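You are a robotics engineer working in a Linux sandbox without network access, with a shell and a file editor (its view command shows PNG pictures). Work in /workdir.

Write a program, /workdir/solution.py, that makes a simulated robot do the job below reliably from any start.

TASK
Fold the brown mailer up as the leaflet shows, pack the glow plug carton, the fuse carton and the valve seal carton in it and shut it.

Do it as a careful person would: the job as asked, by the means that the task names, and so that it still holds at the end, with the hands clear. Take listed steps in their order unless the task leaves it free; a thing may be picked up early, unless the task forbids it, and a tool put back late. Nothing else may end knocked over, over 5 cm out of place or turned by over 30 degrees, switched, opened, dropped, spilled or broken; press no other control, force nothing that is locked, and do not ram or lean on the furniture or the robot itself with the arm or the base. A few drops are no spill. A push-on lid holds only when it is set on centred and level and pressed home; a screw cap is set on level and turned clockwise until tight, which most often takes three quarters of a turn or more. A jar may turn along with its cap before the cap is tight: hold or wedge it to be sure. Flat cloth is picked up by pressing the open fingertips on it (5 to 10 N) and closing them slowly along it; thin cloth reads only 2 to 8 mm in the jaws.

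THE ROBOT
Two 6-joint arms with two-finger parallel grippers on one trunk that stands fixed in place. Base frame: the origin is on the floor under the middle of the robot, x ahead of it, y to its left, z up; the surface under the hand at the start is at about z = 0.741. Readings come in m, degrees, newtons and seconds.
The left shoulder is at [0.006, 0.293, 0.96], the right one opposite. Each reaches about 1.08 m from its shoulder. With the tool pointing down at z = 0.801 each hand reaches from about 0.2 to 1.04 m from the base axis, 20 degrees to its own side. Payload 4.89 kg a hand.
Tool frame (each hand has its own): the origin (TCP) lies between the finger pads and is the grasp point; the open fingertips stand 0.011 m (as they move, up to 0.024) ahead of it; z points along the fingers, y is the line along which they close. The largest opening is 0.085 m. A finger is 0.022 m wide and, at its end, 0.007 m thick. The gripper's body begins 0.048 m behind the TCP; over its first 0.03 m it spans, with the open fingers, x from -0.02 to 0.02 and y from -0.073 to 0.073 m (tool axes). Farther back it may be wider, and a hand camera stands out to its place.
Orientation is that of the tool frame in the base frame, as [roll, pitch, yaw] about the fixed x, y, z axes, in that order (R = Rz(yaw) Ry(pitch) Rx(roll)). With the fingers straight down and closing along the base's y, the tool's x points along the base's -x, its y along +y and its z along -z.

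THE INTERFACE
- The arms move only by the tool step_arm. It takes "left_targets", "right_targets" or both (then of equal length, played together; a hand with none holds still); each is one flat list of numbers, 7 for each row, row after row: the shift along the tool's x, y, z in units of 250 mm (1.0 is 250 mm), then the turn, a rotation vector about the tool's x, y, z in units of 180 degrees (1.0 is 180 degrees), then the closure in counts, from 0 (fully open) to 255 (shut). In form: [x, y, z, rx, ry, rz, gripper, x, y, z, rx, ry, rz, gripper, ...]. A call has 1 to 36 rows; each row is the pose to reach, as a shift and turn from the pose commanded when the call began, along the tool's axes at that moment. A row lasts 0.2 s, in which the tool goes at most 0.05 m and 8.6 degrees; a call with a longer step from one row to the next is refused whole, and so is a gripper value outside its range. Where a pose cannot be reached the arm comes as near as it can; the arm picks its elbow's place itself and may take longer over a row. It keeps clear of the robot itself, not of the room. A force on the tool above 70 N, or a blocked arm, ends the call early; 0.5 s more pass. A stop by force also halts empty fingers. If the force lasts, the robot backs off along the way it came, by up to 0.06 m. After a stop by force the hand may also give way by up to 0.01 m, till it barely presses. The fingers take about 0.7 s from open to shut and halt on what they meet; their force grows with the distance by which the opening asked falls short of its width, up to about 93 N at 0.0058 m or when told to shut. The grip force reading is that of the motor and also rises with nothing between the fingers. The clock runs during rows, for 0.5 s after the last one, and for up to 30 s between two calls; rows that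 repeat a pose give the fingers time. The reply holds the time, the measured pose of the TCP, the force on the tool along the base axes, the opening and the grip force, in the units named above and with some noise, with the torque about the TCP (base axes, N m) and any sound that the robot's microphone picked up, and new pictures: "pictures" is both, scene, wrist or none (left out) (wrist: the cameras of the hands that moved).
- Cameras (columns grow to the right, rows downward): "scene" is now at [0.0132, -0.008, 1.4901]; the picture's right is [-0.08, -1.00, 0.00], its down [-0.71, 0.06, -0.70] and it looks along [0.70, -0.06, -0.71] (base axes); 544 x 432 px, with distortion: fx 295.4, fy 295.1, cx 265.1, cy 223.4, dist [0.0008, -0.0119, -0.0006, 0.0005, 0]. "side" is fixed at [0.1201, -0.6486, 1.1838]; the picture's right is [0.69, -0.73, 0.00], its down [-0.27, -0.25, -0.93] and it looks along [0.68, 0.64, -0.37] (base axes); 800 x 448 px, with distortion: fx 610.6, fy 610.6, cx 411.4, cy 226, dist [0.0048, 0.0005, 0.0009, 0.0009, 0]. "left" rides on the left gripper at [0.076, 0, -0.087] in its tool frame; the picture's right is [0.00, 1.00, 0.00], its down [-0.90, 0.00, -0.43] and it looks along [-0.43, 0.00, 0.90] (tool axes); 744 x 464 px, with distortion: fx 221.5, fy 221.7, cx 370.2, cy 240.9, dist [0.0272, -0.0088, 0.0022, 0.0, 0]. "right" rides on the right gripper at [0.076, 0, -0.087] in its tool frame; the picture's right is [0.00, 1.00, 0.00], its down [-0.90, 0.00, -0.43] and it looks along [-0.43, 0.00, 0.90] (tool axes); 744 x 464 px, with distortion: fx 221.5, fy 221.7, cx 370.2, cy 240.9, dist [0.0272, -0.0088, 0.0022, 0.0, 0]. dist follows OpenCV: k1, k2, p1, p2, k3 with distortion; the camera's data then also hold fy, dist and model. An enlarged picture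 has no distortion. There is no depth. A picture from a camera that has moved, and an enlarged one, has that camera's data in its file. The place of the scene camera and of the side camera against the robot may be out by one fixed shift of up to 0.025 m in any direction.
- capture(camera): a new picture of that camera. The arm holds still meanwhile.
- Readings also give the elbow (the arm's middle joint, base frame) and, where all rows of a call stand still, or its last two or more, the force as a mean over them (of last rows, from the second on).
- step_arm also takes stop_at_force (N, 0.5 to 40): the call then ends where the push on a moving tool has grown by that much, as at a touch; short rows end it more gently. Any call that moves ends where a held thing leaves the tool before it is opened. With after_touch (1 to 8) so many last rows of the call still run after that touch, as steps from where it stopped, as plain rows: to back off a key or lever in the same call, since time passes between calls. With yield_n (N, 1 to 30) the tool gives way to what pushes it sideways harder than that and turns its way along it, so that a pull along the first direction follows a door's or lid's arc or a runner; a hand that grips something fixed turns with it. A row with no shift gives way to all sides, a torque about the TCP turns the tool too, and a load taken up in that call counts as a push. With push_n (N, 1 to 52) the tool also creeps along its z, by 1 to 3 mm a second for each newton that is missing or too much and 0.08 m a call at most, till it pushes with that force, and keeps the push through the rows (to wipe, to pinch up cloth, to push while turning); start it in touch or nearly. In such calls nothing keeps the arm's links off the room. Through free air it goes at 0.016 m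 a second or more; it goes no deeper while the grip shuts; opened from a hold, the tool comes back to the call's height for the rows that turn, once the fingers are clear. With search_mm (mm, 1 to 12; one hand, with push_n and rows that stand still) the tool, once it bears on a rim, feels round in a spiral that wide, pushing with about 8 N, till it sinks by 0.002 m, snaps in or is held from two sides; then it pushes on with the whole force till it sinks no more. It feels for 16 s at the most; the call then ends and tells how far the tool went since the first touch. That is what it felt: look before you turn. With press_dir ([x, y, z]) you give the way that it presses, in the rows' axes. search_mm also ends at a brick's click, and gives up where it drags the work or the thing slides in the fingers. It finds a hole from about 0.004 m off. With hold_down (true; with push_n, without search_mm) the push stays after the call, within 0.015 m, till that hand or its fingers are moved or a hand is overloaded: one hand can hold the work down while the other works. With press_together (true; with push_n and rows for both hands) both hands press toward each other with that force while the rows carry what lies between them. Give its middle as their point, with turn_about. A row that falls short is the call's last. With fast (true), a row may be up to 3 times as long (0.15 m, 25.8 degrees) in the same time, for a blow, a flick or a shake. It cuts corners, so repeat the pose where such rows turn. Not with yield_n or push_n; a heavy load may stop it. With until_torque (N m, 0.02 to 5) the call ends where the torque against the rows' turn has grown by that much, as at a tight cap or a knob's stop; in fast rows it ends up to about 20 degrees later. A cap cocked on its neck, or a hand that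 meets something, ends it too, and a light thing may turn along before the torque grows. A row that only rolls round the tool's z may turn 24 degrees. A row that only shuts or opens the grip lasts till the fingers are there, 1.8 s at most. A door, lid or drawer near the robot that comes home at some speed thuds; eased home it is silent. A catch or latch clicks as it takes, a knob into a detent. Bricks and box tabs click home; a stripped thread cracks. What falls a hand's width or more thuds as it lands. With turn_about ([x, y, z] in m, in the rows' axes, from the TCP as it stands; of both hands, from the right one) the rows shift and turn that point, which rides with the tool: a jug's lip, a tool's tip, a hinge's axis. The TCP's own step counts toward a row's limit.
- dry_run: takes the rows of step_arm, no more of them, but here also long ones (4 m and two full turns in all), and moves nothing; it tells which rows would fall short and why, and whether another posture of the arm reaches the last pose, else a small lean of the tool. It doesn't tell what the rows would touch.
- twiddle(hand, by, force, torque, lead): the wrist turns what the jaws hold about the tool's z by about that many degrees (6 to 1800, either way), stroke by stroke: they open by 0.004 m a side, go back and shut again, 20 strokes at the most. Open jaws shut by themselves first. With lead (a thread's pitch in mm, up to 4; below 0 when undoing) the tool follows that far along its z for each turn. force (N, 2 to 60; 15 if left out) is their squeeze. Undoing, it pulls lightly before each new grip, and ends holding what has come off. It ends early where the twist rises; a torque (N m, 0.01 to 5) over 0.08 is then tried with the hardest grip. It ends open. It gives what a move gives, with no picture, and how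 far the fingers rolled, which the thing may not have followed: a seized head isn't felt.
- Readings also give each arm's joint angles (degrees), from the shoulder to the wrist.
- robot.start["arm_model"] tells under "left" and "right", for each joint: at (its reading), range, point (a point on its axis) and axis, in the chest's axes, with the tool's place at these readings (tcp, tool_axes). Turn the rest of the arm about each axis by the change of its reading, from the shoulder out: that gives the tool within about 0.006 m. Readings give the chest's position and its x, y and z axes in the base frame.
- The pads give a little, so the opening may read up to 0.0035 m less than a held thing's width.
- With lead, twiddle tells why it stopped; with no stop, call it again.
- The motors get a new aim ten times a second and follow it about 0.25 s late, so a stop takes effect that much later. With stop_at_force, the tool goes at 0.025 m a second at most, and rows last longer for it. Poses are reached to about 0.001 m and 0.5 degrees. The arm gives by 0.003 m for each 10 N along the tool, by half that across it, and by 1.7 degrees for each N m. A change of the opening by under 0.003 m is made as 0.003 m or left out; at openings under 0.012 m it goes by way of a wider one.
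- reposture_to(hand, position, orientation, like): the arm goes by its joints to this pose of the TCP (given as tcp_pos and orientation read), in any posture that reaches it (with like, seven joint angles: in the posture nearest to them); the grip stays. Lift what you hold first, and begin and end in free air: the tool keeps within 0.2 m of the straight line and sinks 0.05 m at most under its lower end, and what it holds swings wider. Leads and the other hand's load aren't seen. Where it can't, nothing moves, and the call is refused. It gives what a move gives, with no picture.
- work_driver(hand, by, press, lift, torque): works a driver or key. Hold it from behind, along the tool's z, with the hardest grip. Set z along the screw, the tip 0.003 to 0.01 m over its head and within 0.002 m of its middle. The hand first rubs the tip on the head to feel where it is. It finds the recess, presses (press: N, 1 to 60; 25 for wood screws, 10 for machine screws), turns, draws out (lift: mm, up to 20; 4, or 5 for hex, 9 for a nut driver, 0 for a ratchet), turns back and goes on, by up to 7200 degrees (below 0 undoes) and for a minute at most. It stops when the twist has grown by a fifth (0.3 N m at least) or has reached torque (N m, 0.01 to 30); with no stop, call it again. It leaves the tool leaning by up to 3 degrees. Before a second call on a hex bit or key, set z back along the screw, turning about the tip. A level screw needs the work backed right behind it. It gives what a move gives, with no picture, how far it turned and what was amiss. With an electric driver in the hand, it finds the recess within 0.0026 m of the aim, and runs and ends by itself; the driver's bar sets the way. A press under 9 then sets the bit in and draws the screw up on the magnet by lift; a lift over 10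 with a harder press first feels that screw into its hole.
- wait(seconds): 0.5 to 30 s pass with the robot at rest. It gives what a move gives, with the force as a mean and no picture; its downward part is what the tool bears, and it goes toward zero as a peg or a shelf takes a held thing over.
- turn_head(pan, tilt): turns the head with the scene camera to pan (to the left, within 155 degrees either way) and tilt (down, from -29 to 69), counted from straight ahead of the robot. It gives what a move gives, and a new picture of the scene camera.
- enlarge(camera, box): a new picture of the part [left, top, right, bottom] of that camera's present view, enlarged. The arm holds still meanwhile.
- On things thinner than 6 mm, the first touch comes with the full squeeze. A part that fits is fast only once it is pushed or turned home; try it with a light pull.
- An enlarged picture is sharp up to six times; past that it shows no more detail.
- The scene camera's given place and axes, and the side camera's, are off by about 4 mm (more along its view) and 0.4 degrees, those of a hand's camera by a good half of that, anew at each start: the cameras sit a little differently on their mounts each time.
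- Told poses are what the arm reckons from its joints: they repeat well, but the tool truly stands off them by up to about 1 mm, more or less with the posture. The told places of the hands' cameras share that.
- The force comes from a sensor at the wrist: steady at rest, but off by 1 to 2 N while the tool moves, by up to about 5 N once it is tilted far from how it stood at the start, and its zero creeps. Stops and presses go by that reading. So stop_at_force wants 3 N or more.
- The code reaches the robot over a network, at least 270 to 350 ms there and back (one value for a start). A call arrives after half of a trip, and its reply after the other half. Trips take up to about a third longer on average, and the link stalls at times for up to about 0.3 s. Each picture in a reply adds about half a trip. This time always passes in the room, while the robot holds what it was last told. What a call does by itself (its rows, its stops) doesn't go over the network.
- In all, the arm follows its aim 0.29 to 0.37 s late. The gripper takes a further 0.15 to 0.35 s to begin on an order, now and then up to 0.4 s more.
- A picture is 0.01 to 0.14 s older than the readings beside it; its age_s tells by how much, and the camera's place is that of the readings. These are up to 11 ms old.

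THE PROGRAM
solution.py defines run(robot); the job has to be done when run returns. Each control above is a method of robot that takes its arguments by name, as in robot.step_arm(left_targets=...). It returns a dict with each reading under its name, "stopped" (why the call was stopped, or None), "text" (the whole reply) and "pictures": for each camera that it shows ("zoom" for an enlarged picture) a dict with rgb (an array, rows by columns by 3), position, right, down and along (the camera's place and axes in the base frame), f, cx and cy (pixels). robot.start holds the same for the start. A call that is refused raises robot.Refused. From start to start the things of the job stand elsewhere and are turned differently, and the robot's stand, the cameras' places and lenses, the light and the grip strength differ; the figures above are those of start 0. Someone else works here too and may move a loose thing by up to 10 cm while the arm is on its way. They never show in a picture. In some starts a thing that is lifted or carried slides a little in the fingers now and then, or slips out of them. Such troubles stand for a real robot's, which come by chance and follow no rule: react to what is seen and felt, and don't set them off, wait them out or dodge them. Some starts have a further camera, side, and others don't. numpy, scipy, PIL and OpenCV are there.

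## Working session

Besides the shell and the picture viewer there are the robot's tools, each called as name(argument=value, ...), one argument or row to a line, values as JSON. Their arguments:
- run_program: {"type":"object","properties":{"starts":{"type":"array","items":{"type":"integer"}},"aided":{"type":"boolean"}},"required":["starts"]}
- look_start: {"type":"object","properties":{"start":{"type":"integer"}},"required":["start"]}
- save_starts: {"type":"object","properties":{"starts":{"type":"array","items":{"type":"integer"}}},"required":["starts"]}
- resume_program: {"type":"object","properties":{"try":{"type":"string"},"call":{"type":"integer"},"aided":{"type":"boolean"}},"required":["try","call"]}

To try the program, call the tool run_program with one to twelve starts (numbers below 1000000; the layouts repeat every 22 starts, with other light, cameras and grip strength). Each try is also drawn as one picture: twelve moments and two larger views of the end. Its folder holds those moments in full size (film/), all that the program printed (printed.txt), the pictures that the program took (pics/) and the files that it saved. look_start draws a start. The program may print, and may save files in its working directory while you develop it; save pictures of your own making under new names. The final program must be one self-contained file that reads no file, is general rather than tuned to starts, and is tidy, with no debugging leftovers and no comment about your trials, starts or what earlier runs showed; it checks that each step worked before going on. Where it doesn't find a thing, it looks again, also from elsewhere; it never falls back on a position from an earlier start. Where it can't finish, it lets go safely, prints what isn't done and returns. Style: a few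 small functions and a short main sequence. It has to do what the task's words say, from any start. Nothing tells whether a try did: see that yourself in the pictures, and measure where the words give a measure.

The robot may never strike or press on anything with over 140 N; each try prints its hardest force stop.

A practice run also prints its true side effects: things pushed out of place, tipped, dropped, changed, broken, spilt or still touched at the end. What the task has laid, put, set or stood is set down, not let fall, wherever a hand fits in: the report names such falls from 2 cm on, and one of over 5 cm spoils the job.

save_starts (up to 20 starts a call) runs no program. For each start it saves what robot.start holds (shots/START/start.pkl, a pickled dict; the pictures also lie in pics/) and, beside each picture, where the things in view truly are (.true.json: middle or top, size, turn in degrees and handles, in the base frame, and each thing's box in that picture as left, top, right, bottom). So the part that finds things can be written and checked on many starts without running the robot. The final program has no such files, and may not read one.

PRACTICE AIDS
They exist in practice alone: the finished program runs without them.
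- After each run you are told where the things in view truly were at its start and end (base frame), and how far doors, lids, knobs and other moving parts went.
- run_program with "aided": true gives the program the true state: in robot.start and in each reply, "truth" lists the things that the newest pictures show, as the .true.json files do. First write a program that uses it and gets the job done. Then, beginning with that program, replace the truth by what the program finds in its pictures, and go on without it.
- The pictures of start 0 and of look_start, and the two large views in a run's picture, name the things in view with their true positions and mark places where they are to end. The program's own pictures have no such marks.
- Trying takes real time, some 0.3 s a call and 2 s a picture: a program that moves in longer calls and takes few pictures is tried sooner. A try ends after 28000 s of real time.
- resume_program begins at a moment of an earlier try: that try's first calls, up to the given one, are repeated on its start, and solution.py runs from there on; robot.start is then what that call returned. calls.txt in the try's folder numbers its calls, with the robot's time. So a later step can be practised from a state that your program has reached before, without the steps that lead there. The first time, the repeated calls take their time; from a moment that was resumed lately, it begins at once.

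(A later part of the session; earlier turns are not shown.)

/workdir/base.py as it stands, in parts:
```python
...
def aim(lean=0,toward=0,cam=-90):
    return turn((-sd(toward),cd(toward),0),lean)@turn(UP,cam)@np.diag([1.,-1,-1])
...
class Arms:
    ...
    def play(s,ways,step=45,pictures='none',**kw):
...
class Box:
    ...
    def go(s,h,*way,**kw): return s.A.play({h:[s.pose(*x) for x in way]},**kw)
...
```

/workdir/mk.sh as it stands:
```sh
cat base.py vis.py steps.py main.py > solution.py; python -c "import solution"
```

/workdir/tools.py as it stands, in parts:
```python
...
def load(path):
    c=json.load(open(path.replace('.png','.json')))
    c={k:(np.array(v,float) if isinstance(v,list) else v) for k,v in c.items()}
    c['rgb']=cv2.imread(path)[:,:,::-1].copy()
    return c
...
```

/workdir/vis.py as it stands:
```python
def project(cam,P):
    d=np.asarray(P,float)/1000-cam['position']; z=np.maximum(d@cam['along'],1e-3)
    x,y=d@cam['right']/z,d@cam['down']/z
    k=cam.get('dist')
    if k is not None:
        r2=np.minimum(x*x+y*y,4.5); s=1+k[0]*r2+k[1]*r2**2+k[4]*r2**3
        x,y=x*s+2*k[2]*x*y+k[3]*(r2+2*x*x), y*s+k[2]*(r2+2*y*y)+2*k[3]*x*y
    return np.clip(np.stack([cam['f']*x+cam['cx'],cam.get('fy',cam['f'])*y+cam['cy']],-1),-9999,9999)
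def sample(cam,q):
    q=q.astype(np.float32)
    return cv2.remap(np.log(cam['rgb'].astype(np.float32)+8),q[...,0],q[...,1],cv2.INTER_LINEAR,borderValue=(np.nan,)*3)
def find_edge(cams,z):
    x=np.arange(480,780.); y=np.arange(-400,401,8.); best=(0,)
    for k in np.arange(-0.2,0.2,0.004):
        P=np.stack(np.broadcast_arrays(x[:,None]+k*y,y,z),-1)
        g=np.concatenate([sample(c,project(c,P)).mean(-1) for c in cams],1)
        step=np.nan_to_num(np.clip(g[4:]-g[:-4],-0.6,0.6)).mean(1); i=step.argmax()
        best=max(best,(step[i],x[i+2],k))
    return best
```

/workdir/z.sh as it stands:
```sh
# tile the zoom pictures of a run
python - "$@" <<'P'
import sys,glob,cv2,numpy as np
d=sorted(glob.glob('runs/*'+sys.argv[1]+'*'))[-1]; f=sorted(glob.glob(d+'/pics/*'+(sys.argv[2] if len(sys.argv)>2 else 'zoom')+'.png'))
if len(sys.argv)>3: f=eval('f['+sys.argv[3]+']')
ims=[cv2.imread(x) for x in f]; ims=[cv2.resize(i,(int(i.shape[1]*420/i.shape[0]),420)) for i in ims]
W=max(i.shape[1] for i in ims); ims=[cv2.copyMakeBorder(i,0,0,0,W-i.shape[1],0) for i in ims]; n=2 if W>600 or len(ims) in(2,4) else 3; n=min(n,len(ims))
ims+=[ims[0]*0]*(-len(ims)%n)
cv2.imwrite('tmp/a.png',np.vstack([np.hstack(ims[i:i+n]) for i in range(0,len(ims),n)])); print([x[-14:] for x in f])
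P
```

run_program(
  starts=[4,26],
  aided=true,
)

```text
start 4: the program ran to its end; ended at 107 s after 58 calls; force stops 0; side effects: none; picture: runs/032_start4/film.png
truly, at the start (base frame, m): brown mailer middle [0.765, 0.031, 0.751], turned -93.0 degrees; glow plug carton middle [0.708, 0.433, 0.758], turned 84.0 degrees; brown mailer inside top [0.769, 0.031, 0.753], turned -93.0 degrees; fuse carton middle [0.626, -0.299, 0.757], turned -164.0 degrees; valve seal carton middle [0.644, -0.181, 0.759], turned 166.0 degrees; brown mailer left front ear middle [0.682, 0.156, 0.751], turned to -0.0 degrees (shut 90.0, open 0.0); brown mailer left inner wall middle [0.777, 0.239, 0.751], turned to 0.0 degrees (shut 90.0, open 0.0); brown mailer right inner wall middle [0.753, -0.176, 0.751], turned to 0.0 degrees (shut 90.0, open 0.0); brown mailer left wall top middle [0.775, 0.202, 0.751], turned to 0.0 degrees (shut 90.0, open 0.0); brown mailer right wall top middle [0.755, -0.139, 0.751], turned to 0.0 degrees (shut 90.0, open 0.0); brown mailer right front ear middle [0.669, -0.084, 0.751], turned to -0.0 degrees (shut 90.0, open 0.0); brown mailer left outer wall middle [0.772, 0.164, 0.751], turned to -0.0 degrees (shut 90.0, open 0.0); brown mailer right outer wall middle [0.758, -0.101, 0.751], turned to -0.0 degrees (shut 90.0, open 0.0); brown mailer front wall middle [0.674, 0.036, 0.751], turned to 0.0 degrees (shut 90.0, open 0.0); brown mailer right back ear middle [0.848, -0.094, 0.751], turned to 0.0 degrees (shut 90.0, open 0.0); brown mailer left back ear middle [0.861, 0.146, 0.751], turned to 0.0 degrees (shut 90.0, open 0.0)
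truly, at the end (base frame, m): brown mailer middle [0.765, 0.031, 0.751], turned -93.0 degrees; glow plug carton middle [0.708, 0.433, 0.758], turned 84.0 degrees; brown mailer inside top [0.769, 0.031, 0.753], turned -93.0 degrees; fuse carton middle [0.626, -0.299, 0.757], turned -164.0 degrees; valve seal carton middle [0.644, -0.181, 0.759], turned 166.0 degrees; brown mailer right front ear middle [0.669, -0.084, 0.751], turned to -0.0 degrees (shut 90.0, open 0.0); brown mailer right inner wall middle [0.753, -0.176, 0.751], turned to 0.0 degrees (shut 90.0, open 0.0); brown mailer right wall top middle [0.755, -0.139, 0.751], turned to 0.0 degrees (shut 90.0, open 0.0); brown mailer right outer wall middle [0.758, -0.101, 0.751], turned to -0.0 degrees (shut 90.0, open 0.0); brown mailer left inner wall middle [0.777, 0.239, 0.751], turned to 0.0 degrees (shut 90.0, open 0.0); brown mailer front wall middle [0.674, 0.036, 0.751], turned to 0.0 degrees (shut 90.0, open 0.0); brown mailer right back ear middle [0.848, -0.094, 0.751], turned to 0.0 degrees (shut 90.0, open 0.0); brown mailer left wall top middle [0.775, 0.202, 0.751], turned to 0.0 degrees (shut 90.0, open 0.0); brown mailer left outer wall middle [0.772, 0.164, 0.751], turned to -0.0 degrees (shut 90.0, open 0.0); brown mailer left front ear middle [0.682, 0.156, 0.751], turned to -0.0 degrees (shut 90.0, open 0.0); brown mailer back wall middle [0.856, 0.026, 0.751], turned to -0.0 degrees (shut 90.0, open 0.0)
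truly, parts that move: brown mailer left front ear turns from 90 (shut) to 0 (open) degrees: -0 at the start, -0 to -0 on the way, -0 at the end; brown mailer left inner wall turns from 90 (shut) to 0 (open) degrees: 0 at the start, 0 to 0 on the way, 0 at the end; brown mailer right inner wall turns from 90 (shut) to 0 (open) degrees: 0 at the start, 0 to 0 on the way, 0 at the end; brown mailer left wall top turns from 90 (shut) to 0 (open) degrees: 0 at the start, 0 to 0 on the way, 0 at the end; brown mailer right wall top turns from 90 (shut) to 0 (open) degrees: 0 at the start, 0 to 0 on the way, 0 at the end; brown mailer right front ear turns from 90 (shut) to 0 (open) degrees: -0 at the start, -0 to -0 on the way, -0 at the end; brown mailer left outer wall turns from 90 (shut) to 0 (open) degrees: -0 at the start, -0 to -0 on the way, -0 at the end; brown mailer right outer wall turns from 90 (shut) to 0 (open) degrees: -0 at the start, -0 to -0 on the way, -0 at the end
fuse carton 49.0 | 0: w49.6 F0.0 then w49.6 F0.1 | 1: w48.8 F0.7 then w48.8 F0.8 | 2: w46.6 F0.1 then w46.6 F0.1 | 3: w45.9 F0.9 then w45.9 F0.7
valve seal carton 50.0 | 1.5: w49.6 F8.3 then w49.6 F8.4 | 2.5: w49.6 F7.3 then w49.6 F7.4 | 3.5: w49.2 F15.5 then w49.2 F16.5 | 4.5: w49.2 F19.2 then w49.2 F19.3
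glow plug carton 29.0 | 1: w29.2 F3.7 then w29.2 F3.7 | 2: w28.9 F10.6 then w28.9 F10.5 | 3: w28.9 F12.7 then w28.9 F13.0 | 4: w28.9 F19.9 then w28.9 F19.8 | 5: w28.9 F27.3 then w28.9 F26.5 | 6: w28.9 F33.6 then w28.9 F33.9 | 8: w27.8 F42.0 then w27.8 F42.0

start 26: the program ran to its end; ended at 110 s after 58 calls; force stops 0; side effects: post glow broken; post seals broken; picture: runs/032_start26/film.png
truly, at the start (base frame, m): brown mailer middle [0.765, 0.031, 0.751], turned -93.0 degrees; glow plug carton middle [0.708, 0.433, 0.758], turned 84.0 degrees; brown mailer inside top [0.769, 0.031, 0.753], turned -93.0 degrees; fuse carton middle [0.626, -0.299, 0.757], turned -164.0 degrees; valve seal carton middle [0.644, -0.181, 0.759], turned 166.0 degrees; brown mailer right inner wall middle [0.753, -0.176, 0.751], turned to 0.0 degrees (shut 90.0, open 0.0); brown mailer right front ear middle [0.669, -0.084, 0.751], turned to -0.0 degrees (shut 90.0, open 0.0); brown mailer right wall top middle [0.755, -0.139, 0.751], turned to 0.0 degrees (shut 90.0, open 0.0); brown mailer left front ear middle [0.682, 0.156, 0.751], turned to -0.0 degrees (shut 90.0, open 0.0); brown mailer right outer wall middle [0.758, -0.101, 0.751], turned to -0.0 degrees (shut 90.0, open 0.0); brown mailer left inner wall middle [0.777, 0.239, 0.751], turned to 0.0 degrees (shut 90.0, open 0.0); brown mailer left wall top middle [0.775, 0.202, 0.751], turned to 0.0 degrees (shut 90.0, open 0.0); brown mailer left outer wall middle [0.772, 0.164, 0.751], turned to -0.0 degrees (shut 90.0, open 0.0); brown mailer right back ear middle [0.848, -0.094, 0.751], turned to 0.0 degrees (shut 90.0, open 0.0); brown mailer front wall middle [0.674, 0.036, 0.751],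 turned to 0.0 degrees (shut 90.0, open 0.0); brown mailer left back ear middle [0.861, 0.146, 0.751], turned to 0.0 degrees (shut 90.0, open 0.0)
truly, at the end (base frame, m): brown mailer middle [0.765, 0.031, 0.751], turned -93.0 degrees; glow plug carton middle [0.708, 0.434, 0.758], turned 84.0 degrees; brown mailer inside top [0.769, 0.031, 0.753], turned -93.0 degrees; fuse carton middle [0.626, -0.298, 0.757], turned -164.0 degrees; valve seal carton middle [0.645, -0.181, 0.759], turned 166.0 degrees; brown mailer right front ear middle [0.669, -0.084, 0.751], turned to -0.0 degrees (shut 90.0, open 0.0); brown mailer right inner wall middle [0.753, -0.176, 0.751], turned to 0.0 degrees (shut 90.0, open 0.0); brown mailer right wall top middle [0.755, -0.139, 0.751], turned to 0.0 degrees (shut 90.0, open 0.0); brown mailer right outer wall middle [0.758, -0.101, 0.751], turned to -0.0 degrees (shut 90.0, open 0.0); brown mailer left inner wall middle [0.777, 0.239, 0.751], turned to 0.0 degrees (shut 90.0, open 0.0); brown mailer front wall middle [0.674, 0.036, 0.751], turned to 0.0 degrees (shut 90.0, open 0.0); brown mailer right back ear middle [0.848, -0.094, 0.751], turned to 0.0 degrees (shut 90.0, open 0.0); brown mailer left wall top middle [0.775, 0.202, 0.751], turned to 0.0 degrees (shut 90.0, open 0.0); brown mailer left outer wall middle [0.772, 0.164, 0.751], turned to -0.0 degrees (shut 90.0, open 0.0); brown mailer left front ear middle [0.682, 0.156, 0.751], turned to -0.0 degrees (shut 90.0, open 0.0); brown mailer back wall middle [0.856, 0.026, 0.751], turned to -0.0 degrees (shut 90.0, open 0.0)
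truly, parts that move: brown mailer right inner wall turns from 90 (shut) to 0 (open) degrees: 0 at the start, 0 to 0 on the way, 0 at the end; brown mailer right front ear turns from 90 (shut) to 0 (open) degrees: -0 at the start, -0 to -0 on the way, -0 at the end; brown mailer right wall top turns from 90 (shut) to 0 (open) degrees: 0 at the start, 0 to 0 on the way, 0 at the end; brown mailer left front ear turns from 90 (shut) to 0 (open) degrees: -0 at the start, -0 to -0 on the way, -0 at the end; brown mailer right outer wall turns from 90 (shut) to 0 (open) degrees: -0 at the start, -0 to -0 on the way, -0 at the end; brown mailer left inner wall turns from 90 (shut) to 0 (open) degrees: 0 at the start, 0 to 0 on the way, 0 at the end; brown mailer left wall top turns from 90 (shut) to 0 (open) degrees: 0 at the start, 0 to 0 on the way, 0 at the end; brown mailer left outer wall turns from 90 (shut) to 0 (open) degrees: -0 at the start, -0 to -0 on the way, -0 at the end
fuse carton 49.0 | 0: w49.3 F0.0 then w49.3 F0.1 | 1: w48.4 F1.5 then w48.4 F1.4 | 2: w48.0 F5.8 then w48.0 F5.7 | 3: w48.0 F12.3 then w48.0 F12.0
   ! ['heard: crack']
valve seal carton 50.0 | 1.5: w48.7 F0.0 then w48.7 F0.4 | 2.5: w47.7 F0.1 then w48.0 F0.0 | 3.5: w46.8 F0.0 then w46.8 F0.0 | 4.5: w45.9 F0.0 then w45.9 F0.1
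   ! ['heard: crack']
glow plug carton 29.0 | 1: w29.1 F4.8 then w29.1 F4.5 | 2: w28.8 F12.9 then w28.8 F12.8 | 3: w28.8 F28.9 then w28.8 F29.2 | 4: w28.5 F34.1 then w28.5 F34.2 | 5: w26.7 F31.2 then w26.7 F31.9 | 6: w26.7 F35.3 then w26.7 F35.4 | 8: w24.8 F39.4 then w24.8 F39.8
```

```bash
cd /workdir && cat runs/032_start26/calls.txt | sed -n 14,36p | tr '\n' ';'; ls runs/032_start26 runs/032_start26/film; python3 -c "
import cv2,glob,numpy as np
ims=[cv2.resize(cv2.imread(f)[150:300,300:540],None,fx=2,fy=2,interpolation=cv2.INTER_CUBIC) for S in (4,26) for f in sorted(glob.glob(f'runs/032_start{S}/film/*.png'))[1:7]]
cv2.imwrite('tmp/a.png',np.vstack([np.hstack(ims[i:i+3]) for i in range(0,12,3)]))"; python3 -c "
import json,glob
for t in json.load(open(glob.glob('/workdir/shots/4/pics/*scene*.true.json')[0]))['things']:
    if 'carton' in t['name']: print(t)"
```

```text
14 26.3 s wait;15 27.8 s step_arm;16 29.3 s step_arm;17 31.7 s step_arm;18 34.2 s step_arm;19 35.4 s step_arm;20 37.8 s step_arm;21 38.9 s step_arm;22 41.3 s wait;23 42.8 s step_arm;24 44.3 s step_arm;25 46.7 s wait;26 48.2 s step_arm;27 49.7 s step_arm;28 52.0 s wait;29 53.5 s step_arm;30 55.0 s step_arm;31 57.4 s wait;32 59.1 s step_arm;33 60.6 s step_arm;34 64.4 s step_arm;35 67.2 s step_arm;36 68.3 s step_arm;runs/032_start26:
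calls.txt
film
film.png
pics
printed.txt
solution.py

runs/032_start26/film:
00_0s.png
01_12s.png
02_22s.png
03_28s.png
04_41s.png
05_52s.png
06_64s.png
07_75s.png
08_87s.png
09_93s.png
10_104s.png
11_110s.png
{'name': 'glow plug carton', 'centre': [0.708, 0.433, 0.758], 'size': [0.102, 0.029, 0.018], 'yaw': 84.0, 'tilt': 0, 'foot_top_z': [0.75, 0.767], 'box': [120, 240, 154, 252]}
{'name': 'fuse carton', 'centre': [0.626, -0.299, 0.757], 'size': [0.076, 0.049, 0.015], 'yaw': -164.0, 'tilt': 0, 'foot_top_z': [0.75, 0.765], 'box': [344, 252, 370, 276]}
{'name': 'valve seal carton', 'centre': [0.644, -0.181, 0.759], 'size': [0.062, 0.05, 0.018], 'yaw': 166.0, 'tilt': 0, 'foot_top_z': [0.75, 0.767], 'box': [310, 250, 328, 269]}
```

View /workdir/tmp/a.png

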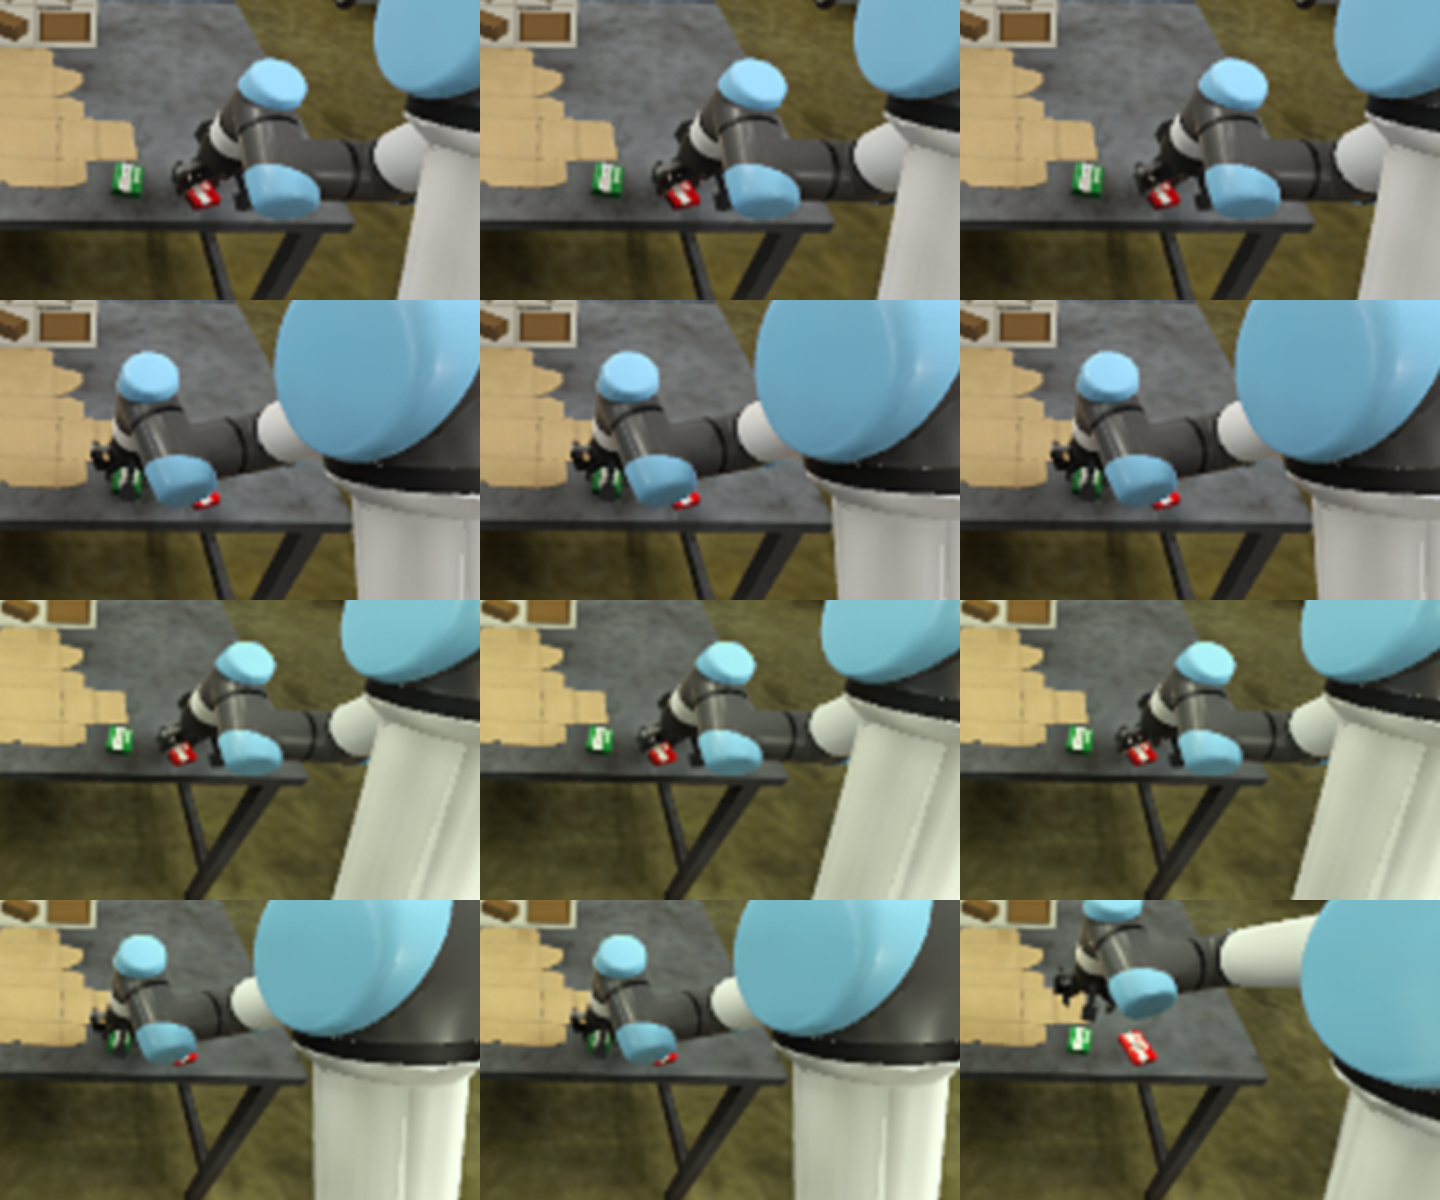

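```bash
cd /workdir && cat > main.py <<'E'
def run(robot):
    A=Arms(robot); h='right'; W=50; R=aim(15,-90)
    C=Box(A,(644,-181,750),-14)
    def say(t,r): print(t,r[h+'_gripper_width'],r[h+'_grasp_force'],r[h+'_ft_force'],[t['size'] for t in r.get('truth',[]) if 'seal' in t['name']])
    say('start',robot.start); robot.capture(camera=h)
    say('down',C.go(h,((0,0,8),R,W+25),step=10,pictures='wrist'))
    say('near',C.go(h,((0,0,6),R,W+6),step=10,pictures='wrist'))
    p,Q,_=A.cmd[h]; say('same',A.play({h:[(p,Q,W+6)]})); say('grip',A.play({h:[(p,Q,W-1.5)]},pictures='wrist'))
E
sh mk.sh
```

```text
(no output)
```

resume_program(
  try="runs/032_start26",
  call=18,
  aided=true,
)

```text
start 26: the program ran to its end; ended at 45 s after 5 calls; force stops 0; side effects: post seals is still touched; picture: runs/033_start26/film.png
truly, at the start (base frame, m): brown mailer middle [0.765, 0.031, 0.751], turned -93.0 degrees; glow plug carton middle [0.708, 0.433, 0.758], turned 84.0 degrees; brown mailer inside top [0.769, 0.031, 0.753], turned -93.0 degrees; fuse carton middle [0.626, -0.299, 0.757], turned -164.0 degrees; valve seal carton middle [0.644, -0.181, 0.759], turned 166.0 degrees; brown mailer right inner wall middle [0.753, -0.176, 0.751], turned to 0.0 degrees (shut 90.0, open 0.0); brown mailer right front ear middle [0.669, -0.084, 0.751], turned to -0.0 degrees (shut 90.0, open 0.0); brown mailer right wall top middle [0.755, -0.139, 0.751], turned to 0.0 degrees (shut 90.0, open 0.0); brown mailer left front ear middle [0.682, 0.156, 0.751], turned to -0.0 degrees (shut 90.0, open 0.0); brown mailer right outer wall middle [0.758, -0.101, 0.751], turned to -0.0 degrees (shut 90.0, open 0.0); brown mailer left inner wall middle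 [0.777, 0.239, 0.751], turned to 0.0 degrees (shut 90.0, open 0.0); brown mailer left wall top middle [0.775, 0.202, 0.751], turned to 0.0 degrees (shut 90.0, open 0.0); brown mailer left outer wall middle [0.772, 0.164, 0.751], turned to -0.0 degrees (shut 90.0, open 0.0); brown mailer right back ear middle [0.848, -0.094, 0.751], turned to 0.0 degrees (shut 90.0, open 0.0); brown mailer front wall middle [0.674, 0.036, 0.751], turned to 0.0 degrees (shut 90.0, open 0.0); brown mailer left back ear middle [0.861, 0.146, 0.751], turned to 0.0 degrees (shut 90.0, open 0.0)
truly, at the end (base frame, m): brown mailer middle [0.765, 0.031, 0.751], turned -93.0 degrees; glow plug carton middle [0.708, 0.433, 0.758], turned 84.0 degrees; brown mailer inside top [0.769, 0.031, 0.753], turned -93.0 degrees; fuse carton middle [0.626, -0.298, 0.757], turned -164.0 degrees; valve seal carton middle [0.652, -0.166, 0.759], turned -122.0 degrees; brown mailer right front ear middle [0.669, -0.084, 0.751], turned to -0.0 degrees (shut 90.0, open 0.0); brown mailer right inner wall middle [0.753, -0.176, 0.751], turned to 0.0 degrees (shut 90.0, open 0.0); brown mailer right wall top middle [0.755, -0.139, 0.751], turned to 0.0 degrees (shut 90.0, open 0.0); brown mailer right outer wall middle [0.758, -0.101, 0.751], turned to -0.0 degrees (shut 90.0, open 0.0); brown mailer front wall middle [0.674, 0.036, 0.751], turned to 0.0 degrees (shut 90.0, open 0.0); brown mailer right back ear middle [0.848, -0.094, 0.751], turned to 0.0 degrees (shut 90.0, open 0.0); brown mailer back wall middle [0.856, 0.026, 0.751], turned to -0.0 degrees (shut 90.0, open 0.0); brown mailer right lid wing middle [0.939, -0.091, 0.751], turned to 0.0 degrees (shut 90.0, open 0.0); brown mailer left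 front ear middle [0.682, 0.156, 0.751], turned to -0.0 degrees (shut 90.0, open 0.0); brown mailer left inner wall middle [0.777, 0.239, 0.751], turned to 0.0 degrees (shut 90.0, open 0.0); brown mailer left wall top middle [0.775, 0.202, 0.751], turned to 0.0 degrees (shut 90.0, open 0.0)
truly, parts that move: brown mailer right inner wall turns from 90 (shut) to 0 (open) degrees: 0 at the start, 0 to 0 on the way, 0 at the end; brown mailer right front ear turns from 90 (shut) to 0 (open) degrees: -0 at the start, -0 to -0 on the way, -0 at the end; brown mailer right wall top turns from 90 (shut) to 0 (open) degrees: 0 at the start, 0 to 0 on the way, 0 at the end; brown mailer left front ear turns from 90 (shut) to 0 (open) degrees: -0 at the start, -0 to -0 on the way, -0 at the end; brown mailer right outer wall turns from 90 (shut) to 0 (open) degrees: -0 at the start, -0 to -0 on the way, -0 at the end; brown mailer left inner wall turns from 90 (shut) to 0 (open) degrees: 0 at the start, 0 to 0 on the way, 0 at the end; brown mailer left wall top turns from 90 (shut) to 0 (open) degrees: 0 at the start, 0 to 0 on the way, 0 at the end; brown mailer left outer wall turns from 90 (shut) to 0 (open) degrees: -0 at the start, -0 to -0 on the way, -0 at the end
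start 0.0561 0.1 [-0.9, -0.1, 0.4] [[0.062, 0.05, 0.018]]
down 0.076 0.0 [-0.2, -0.4, 0.6] [[0.062, 0.05, 0.018]]
near 0.0583 12.5 [0.1, -0.8, 2.9] [[0.062, 0.05, 0.018]]
same 0.0583 12.3 [-0.4, -0.9, 3.7] [[0.062, 0.05, 0.018]]
grip 0.0527 42.2 [-0.8, -1.3, 7.5] [[0.062, 0.05, 0.018]]
```

```bash
cd /workdir && sh z.sh 033 right -4:
```

```text
['/026_right.png', '/027_right.png', '/028_right.png', '/031_right.png']
```

View /workdir/tmp/a.png

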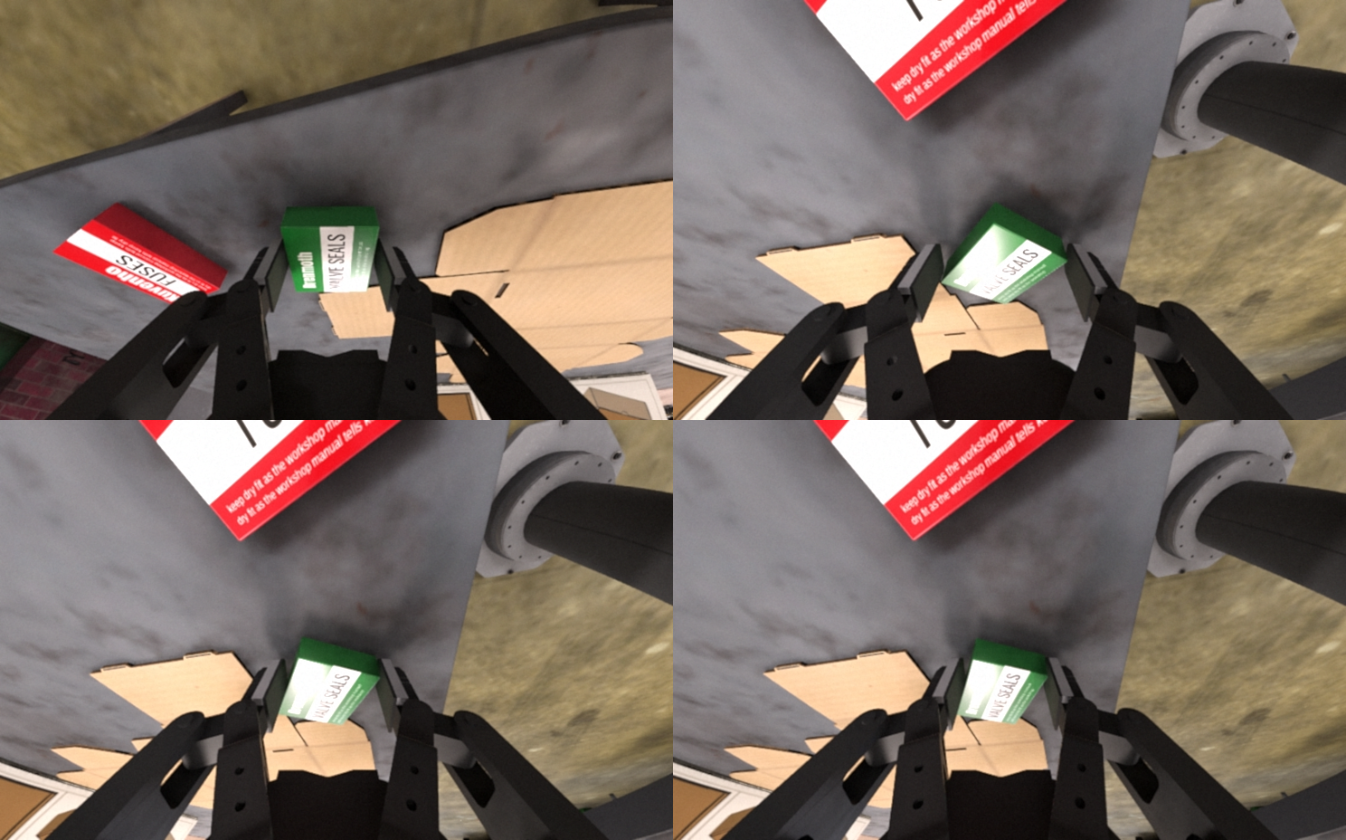

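```bash
cd /workdir && cat > main.py <<'E'
def run(robot):
    A=Arms(robot); h='right'; W=50
    def say(t,r): print(t,r['clock'],r[h+'_gripper_width'],r[h+'_grasp_force'],r[h+'_ft_force'],r['stopped'],[l for l in r['text'].split('\n') if not l.startswith(('clock','left','right_','chest','head'))])
    say('start',robot.start); robot.capture(camera=h)
    say('grip',robot.step_arm(right_targets=[0]*6+[round(255-3*48.5)],pictures='wrist'))
E
sh mk.sh
```

```text
(no output)
```

resume_program(
  try="runs/032_start26",
  call=19,
)

```text
start 26: the program ran to its end; ended at 38 s after 2 calls; force stops 0; side effects: post seals broken; picture: runs/034_start26/film.png
truly, at the start (base frame, m): brown mailer middle [0.765, 0.031, 0.751], turned -93.0 degrees; glow plug carton middle [0.708, 0.433, 0.758], turned 84.0 degrees; brown mailer inside top [0.769, 0.031, 0.753], turned -93.0 degrees; fuse carton middle [0.626, -0.299, 0.757], turned -164.0 degrees; valve seal carton middle [0.644, -0.181, 0.759], turned 166.0 degrees; brown mailer right inner wall middle [0.753, -0.176, 0.751], turned to 0.0 degrees (shut 90.0, open 0.0); brown mailer right front ear middle [0.669, -0.084, 0.751], turned to -0.0 degrees (shut 90.0, open 0.0); brown mailer right wall top middle [0.755, -0.139, 0.751], turned to 0.0 degrees (shut 90.0, open 0.0); brown mailer left front ear middle [0.682, 0.156, 0.751], turned to -0.0 degrees (shut 90.0, open 0.0); brown mailer right outer wall middle [0.758, -0.101, 0.751], turned to -0.0 degrees (shut 90.0, open 0.0); brown mailer left inner wall middle [0.777, 0.239, 0.751], turned to 0.0 degrees (shut 90.0, open 0.0); brown mailer left wall top middle [0.775, 0.202, 0.751], turned to 0.0 degrees (shut 90.0, open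 0.0); brown mailer left outer wall middle [0.772, 0.164, 0.751], turned to -0.0 degrees (shut 90.0, open 0.0); brown mailer right back ear middle [0.848, -0.094, 0.751], turned to 0.0 degrees (shut 90.0, open 0.0); brown mailer front wall middle [0.674, 0.036, 0.751], turned to 0.0 degrees (shut 90.0, open 0.0); brown mailer left back ear middle [0.861, 0.146, 0.751], turned to 0.0 degrees (shut 90.0, open 0.0)
truly, at the end (base frame, m): brown mailer middle [0.765, 0.031, 0.751], turned -93.0 degrees; glow plug carton middle [0.708, 0.433, 0.758], turned 84.0 degrees; brown mailer inside top [0.769, 0.031, 0.753], turned -93.0 degrees; fuse carton middle [0.626, -0.298, 0.757], turned -164.0 degrees; valve seal carton middle [0.645, -0.181, 0.759], turned 166.0 degrees; brown mailer right front ear middle [0.669, -0.084, 0.751], turned to -0.0 degrees (shut 90.0, open 0.0); brown mailer right inner wall middle [0.753, -0.176, 0.751], turned to 0.0 degrees (shut 90.0, open 0.0); brown mailer right wall top middle [0.755, -0.139, 0.751], turned to 0.0 degrees (shut 90.0, open 0.0); brown mailer right outer wall middle [0.758, -0.101, 0.751], turned to -0.0 degrees (shut 90.0, open 0.0); brown mailer front wall middle [0.674, 0.036, 0.751], turned to 0.0 degrees (shut 90.0, open 0.0); brown mailer right back ear middle [0.848, -0.094, 0.751], turned to 0.0 degrees (shut 90.0, open 0.0); brown mailer back wall middle [0.856, 0.026, 0.751], turned to -0.0 degrees (shut 90.0, open 0.0); brown mailer right lid wing middle [0.939, -0.091, 0.751], turned to 0.0 degrees (shut 90.0, open 0.0); brown mailer left front ear middle [0.682, 0.156, 0.751], turned to -0.0 degrees (shut 90.0, open 0.0); brown mailer left inner wall middle [0.777, 0.239, 0.751], turned to 0.0 degrees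 (shut 90.0, open 0.0); brown mailer left wall top middle [0.775, 0.202, 0.751], turned to 0.0 degrees (shut 90.0, open 0.0)
truly, parts that move: brown mailer right inner wall turns from 90 (shut) to 0 (open) degrees: 0 at the start, 0 to 0 on the way, 0 at the end; brown mailer right front ear turns from 90 (shut) to 0 (open) degrees: -0 at the start, -0 to -0 on the way, -0 at the end; brown mailer right wall top turns from 90 (shut) to 0 (open) degrees: 0 at the start, 0 to 0 on the way, 0 at the end; brown mailer left front ear turns from 90 (shut) to 0 (open) degrees: -0 at the start, -0 to -0 on the way, -0 at the end; brown mailer right outer wall turns from 90 (shut) to 0 (open) degrees: -0 at the start, -0 to -0 on the way, -0 at the end; brown mailer left inner wall turns from 90 (shut) to 0 (open) degrees: 0 at the start, 0 to 0 on the way, 0 at the end; brown mailer left wall top turns from 90 (shut) to 0 (open) degrees: 0 at the start, 0 to 0 on the way, 0 at the end; brown mailer left outer wall turns from 90 (shut) to 0 (open) degrees: -0 at the start, -0 to -0 on the way, -0 at the end
start 35.4 0.0561 0.0 [-1.0, -0.3, 0.5] None ["right joints allow a turn about the tool's z of: [150.0, -200.0]"]
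grip 38.2 0.0487 0.0 [-0.8, 0.0, 0.4] stopped in row 1 (right hand): the held thing left the tool; the commanded pose is now the measured one ["right joints allow a turn about the tool's z of: [150.0, -200.0]", 'heard: crack', 'stopped in row 1 (right hand): the held thing left the tool; the commanded pose is now the measured one']
```

```bash
cd /workdir && sh z.sh 034 right -2: ; cat > main.py <<'E'
def run(robot):
    A=Arms(robot); h='right'; W=50
    def say(t,r): print(t,r['clock'],r[h+'_gripper_width'],r[h+'_grasp_force'],r[h+'_ft_force'],r['stopped'],[l for l in r['text'].split('\n') if not l.startswith(('clock','left','right_','chest','head'))])
    w=56
    for t in (52,51,50,49,48,47,46):
        say(t,robot.step_arm(right_targets=[x for k,q in enumerate(np.linspace(w,t,4)[1:]) for x in [0,0,-0.0001*(k+1),0,0,0,round(255-3*q)]])); w=t
E
sh mk.sh
```

```text
['/027_right.png', '/028_right.png']
```

resume_program(
  try="runs/032_start26",
  call=19,
)

```text
start 26: the program ran to its end; ended at 49 s after 7 calls; force stops 0; side effects: post seals is still touched; picture: runs/035_start26/film.png
truly, at the start (base frame, m): brown mailer middle [0.765, 0.031, 0.751], turned -93.0 degrees; glow plug carton middle [0.708, 0.433, 0.758], turned 84.0 degrees; brown mailer inside top [0.769, 0.031, 0.753], turned -93.0 degrees; fuse carton middle [0.626, -0.299, 0.757], turned -164.0 degrees; valve seal carton middle [0.644, -0.181, 0.759], turned 166.0 degrees; brown mailer right inner wall middle [0.753, -0.176, 0.751], turned to 0.0 degrees (shut 90.0, open 0.0); brown mailer right front ear middle [0.669, -0.084, 0.751], turned to -0.0 degrees (shut 90.0, open 0.0); brown mailer right wall top middle [0.755, -0.139, 0.751], turned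 to 0.0 degrees (shut 90.0, open 0.0); brown mailer left front ear middle [0.682, 0.156, 0.751], turned to -0.0 degrees (shut 90.0, open 0.0); brown mailer right outer wall middle [0.758, -0.101, 0.751], turned to -0.0 degrees (shut 90.0, open 0.0); brown mailer left inner wall middle [0.777, 0.239, 0.751], turned to 0.0 degrees (shut 90.0, open 0.0); brown mailer left wall top middle [0.775, 0.202, 0.751], turned to 0.0 degrees (shut 90.0, open 0.0); brown mailer left outer wall middle [0.772, 0.164, 0.751], turned to -0.0 degrees (shut 90.0, open 0.0); brown mailer right back ear middle [0.848, -0.094, 0.751], turned to 0.0 degrees (shut 90.0, open 0.0); brown mailer front wall middle [0.674, 0.036, 0.751], turned to 0.0 degrees (shut 90.0, open 0.0); brown mailer left back ear middle [0.861, 0.146, 0.751], turned to 0.0 degrees (shut 90.0, open 0.0)
truly, at the end (base frame, m): brown mailer middle [0.765, 0.031, 0.751], turned -93.0 degrees; glow plug carton middle [0.708, 0.433, 0.758], turned 84.0 degrees; brown mailer inside top [0.769, 0.031, 0.753], turned -93.0 degrees; fuse carton middle [0.626, -0.298, 0.757], turned -164.0 degrees; valve seal carton middle [0.644, -0.181, 0.759], turned 166.0 degrees; brown mailer right front ear middle [0.669, -0.084, 0.751], turned to -0.0 degrees (shut 90.0, open 0.0); brown mailer right inner wall middle [0.753, -0.176, 0.751], turned to 0.0 degrees (shut 90.0, open 0.0); brown mailer right wall top middle [0.755, -0.139, 0.751], turned to 0.0 degrees (shut 90.0, open 0.0); brown mailer right outer wall middle [0.758, -0.101, 0.751], turned to -0.0 degrees (shut 90.0, open 0.0); brown mailer front wall middle [0.674, 0.036, 0.751], turned to 0.0 degrees (shut 90.0, open 0.0); brown mailer right back ear middle [0.848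, -0.094, 0.751], turned to 0.0 degrees (shut 90.0, open 0.0); brown mailer back wall middle [0.856, 0.026, 0.751], turned to -0.0 degrees (shut 90.0, open 0.0); brown mailer right lid wing middle [0.939, -0.091, 0.751], turned to 0.0 degrees (shut 90.0, open 0.0); brown mailer left front ear middle [0.682, 0.156, 0.751], turned to -0.0 degrees (shut 90.0, open 0.0); brown mailer left inner wall middle [0.777, 0.239, 0.751], turned to 0.0 degrees (shut 90.0, open 0.0); brown mailer left wall top middle [0.775, 0.202, 0.751], turned to 0.0 degrees (shut 90.0, open 0.0)
truly, parts that move: brown mailer right inner wall turns from 90 (shut) to 0 (open) degrees: 0 at the start, 0 to 0 on the way, 0 at the end; brown mailer right front ear turns from 90 (shut) to 0 (open) degrees: -0 at the start, -0 to -0 on the way, -0 at the end; brown mailer right wall top turns from 90 (shut) to 0 (open) degrees: 0 at the start, 0 to 0 on the way, 0 at the end; brown mailer left front ear turns from 90 (shut) to 0 (open) degrees: -0 at the start, -0 to -0 on the way, -0 at the end; brown mailer right outer wall turns from 90 (shut) to 0 (open) degrees: -0 at the start, -0 to -0 on the way, -0 at the end; brown mailer left inner wall turns from 90 (shut) to 0 (open) degrees: 0 at the start, 0 to 0 on the way, 0 at the end; brown mailer left wall top turns from 90 (shut) to 0 (open) degrees: 0 at the start, 0 to 0 on the way, 0 at the end; brown mailer left outer wall turns from 90 (shut) to 0 (open) degrees: -0 at the start, -0 to -0 on the way, -0 at the end
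52 37.6 0.0521 0.1 [-1.1, -0.1, 0.3] None ["right joints allow a turn about the tool's z of: [150.0, -200.0]"]
51 39.1 0.0521 0.0 [-1.0, -0.3, 0.4] None ["right joints allow a turn about the tool's z of: [150.0, -200.0]"]
50 41.2 0.0496 4.4 [-1.1, 0.0, 0.7] None ["right joints allow a turn about the tool's z of: [150.0, -200.0]"]
49 42.8 0.0496 4.5 [-1.0, -0.1, 0.3] None ["right joints allow a turn about the tool's z of: [150.0, -200.0]"]
48 44.7 0.0493 11.8 [-1.3, -0.2, 0.3] None ["right joints allow a turn about the tool's z of: [150.0, -200.0]"]
47 46.3 0.0493 11.8 [-1.0, -0.2, 0.5] None ["right joints allow a turn about the tool's z of: [150.0, -200.0]"]
46 48.8 0.0487 26.7 [-1.2, 0.1, 0.2] None ["right joints allow a turn about the tool's z of: [150.0, -200.0]"]
```

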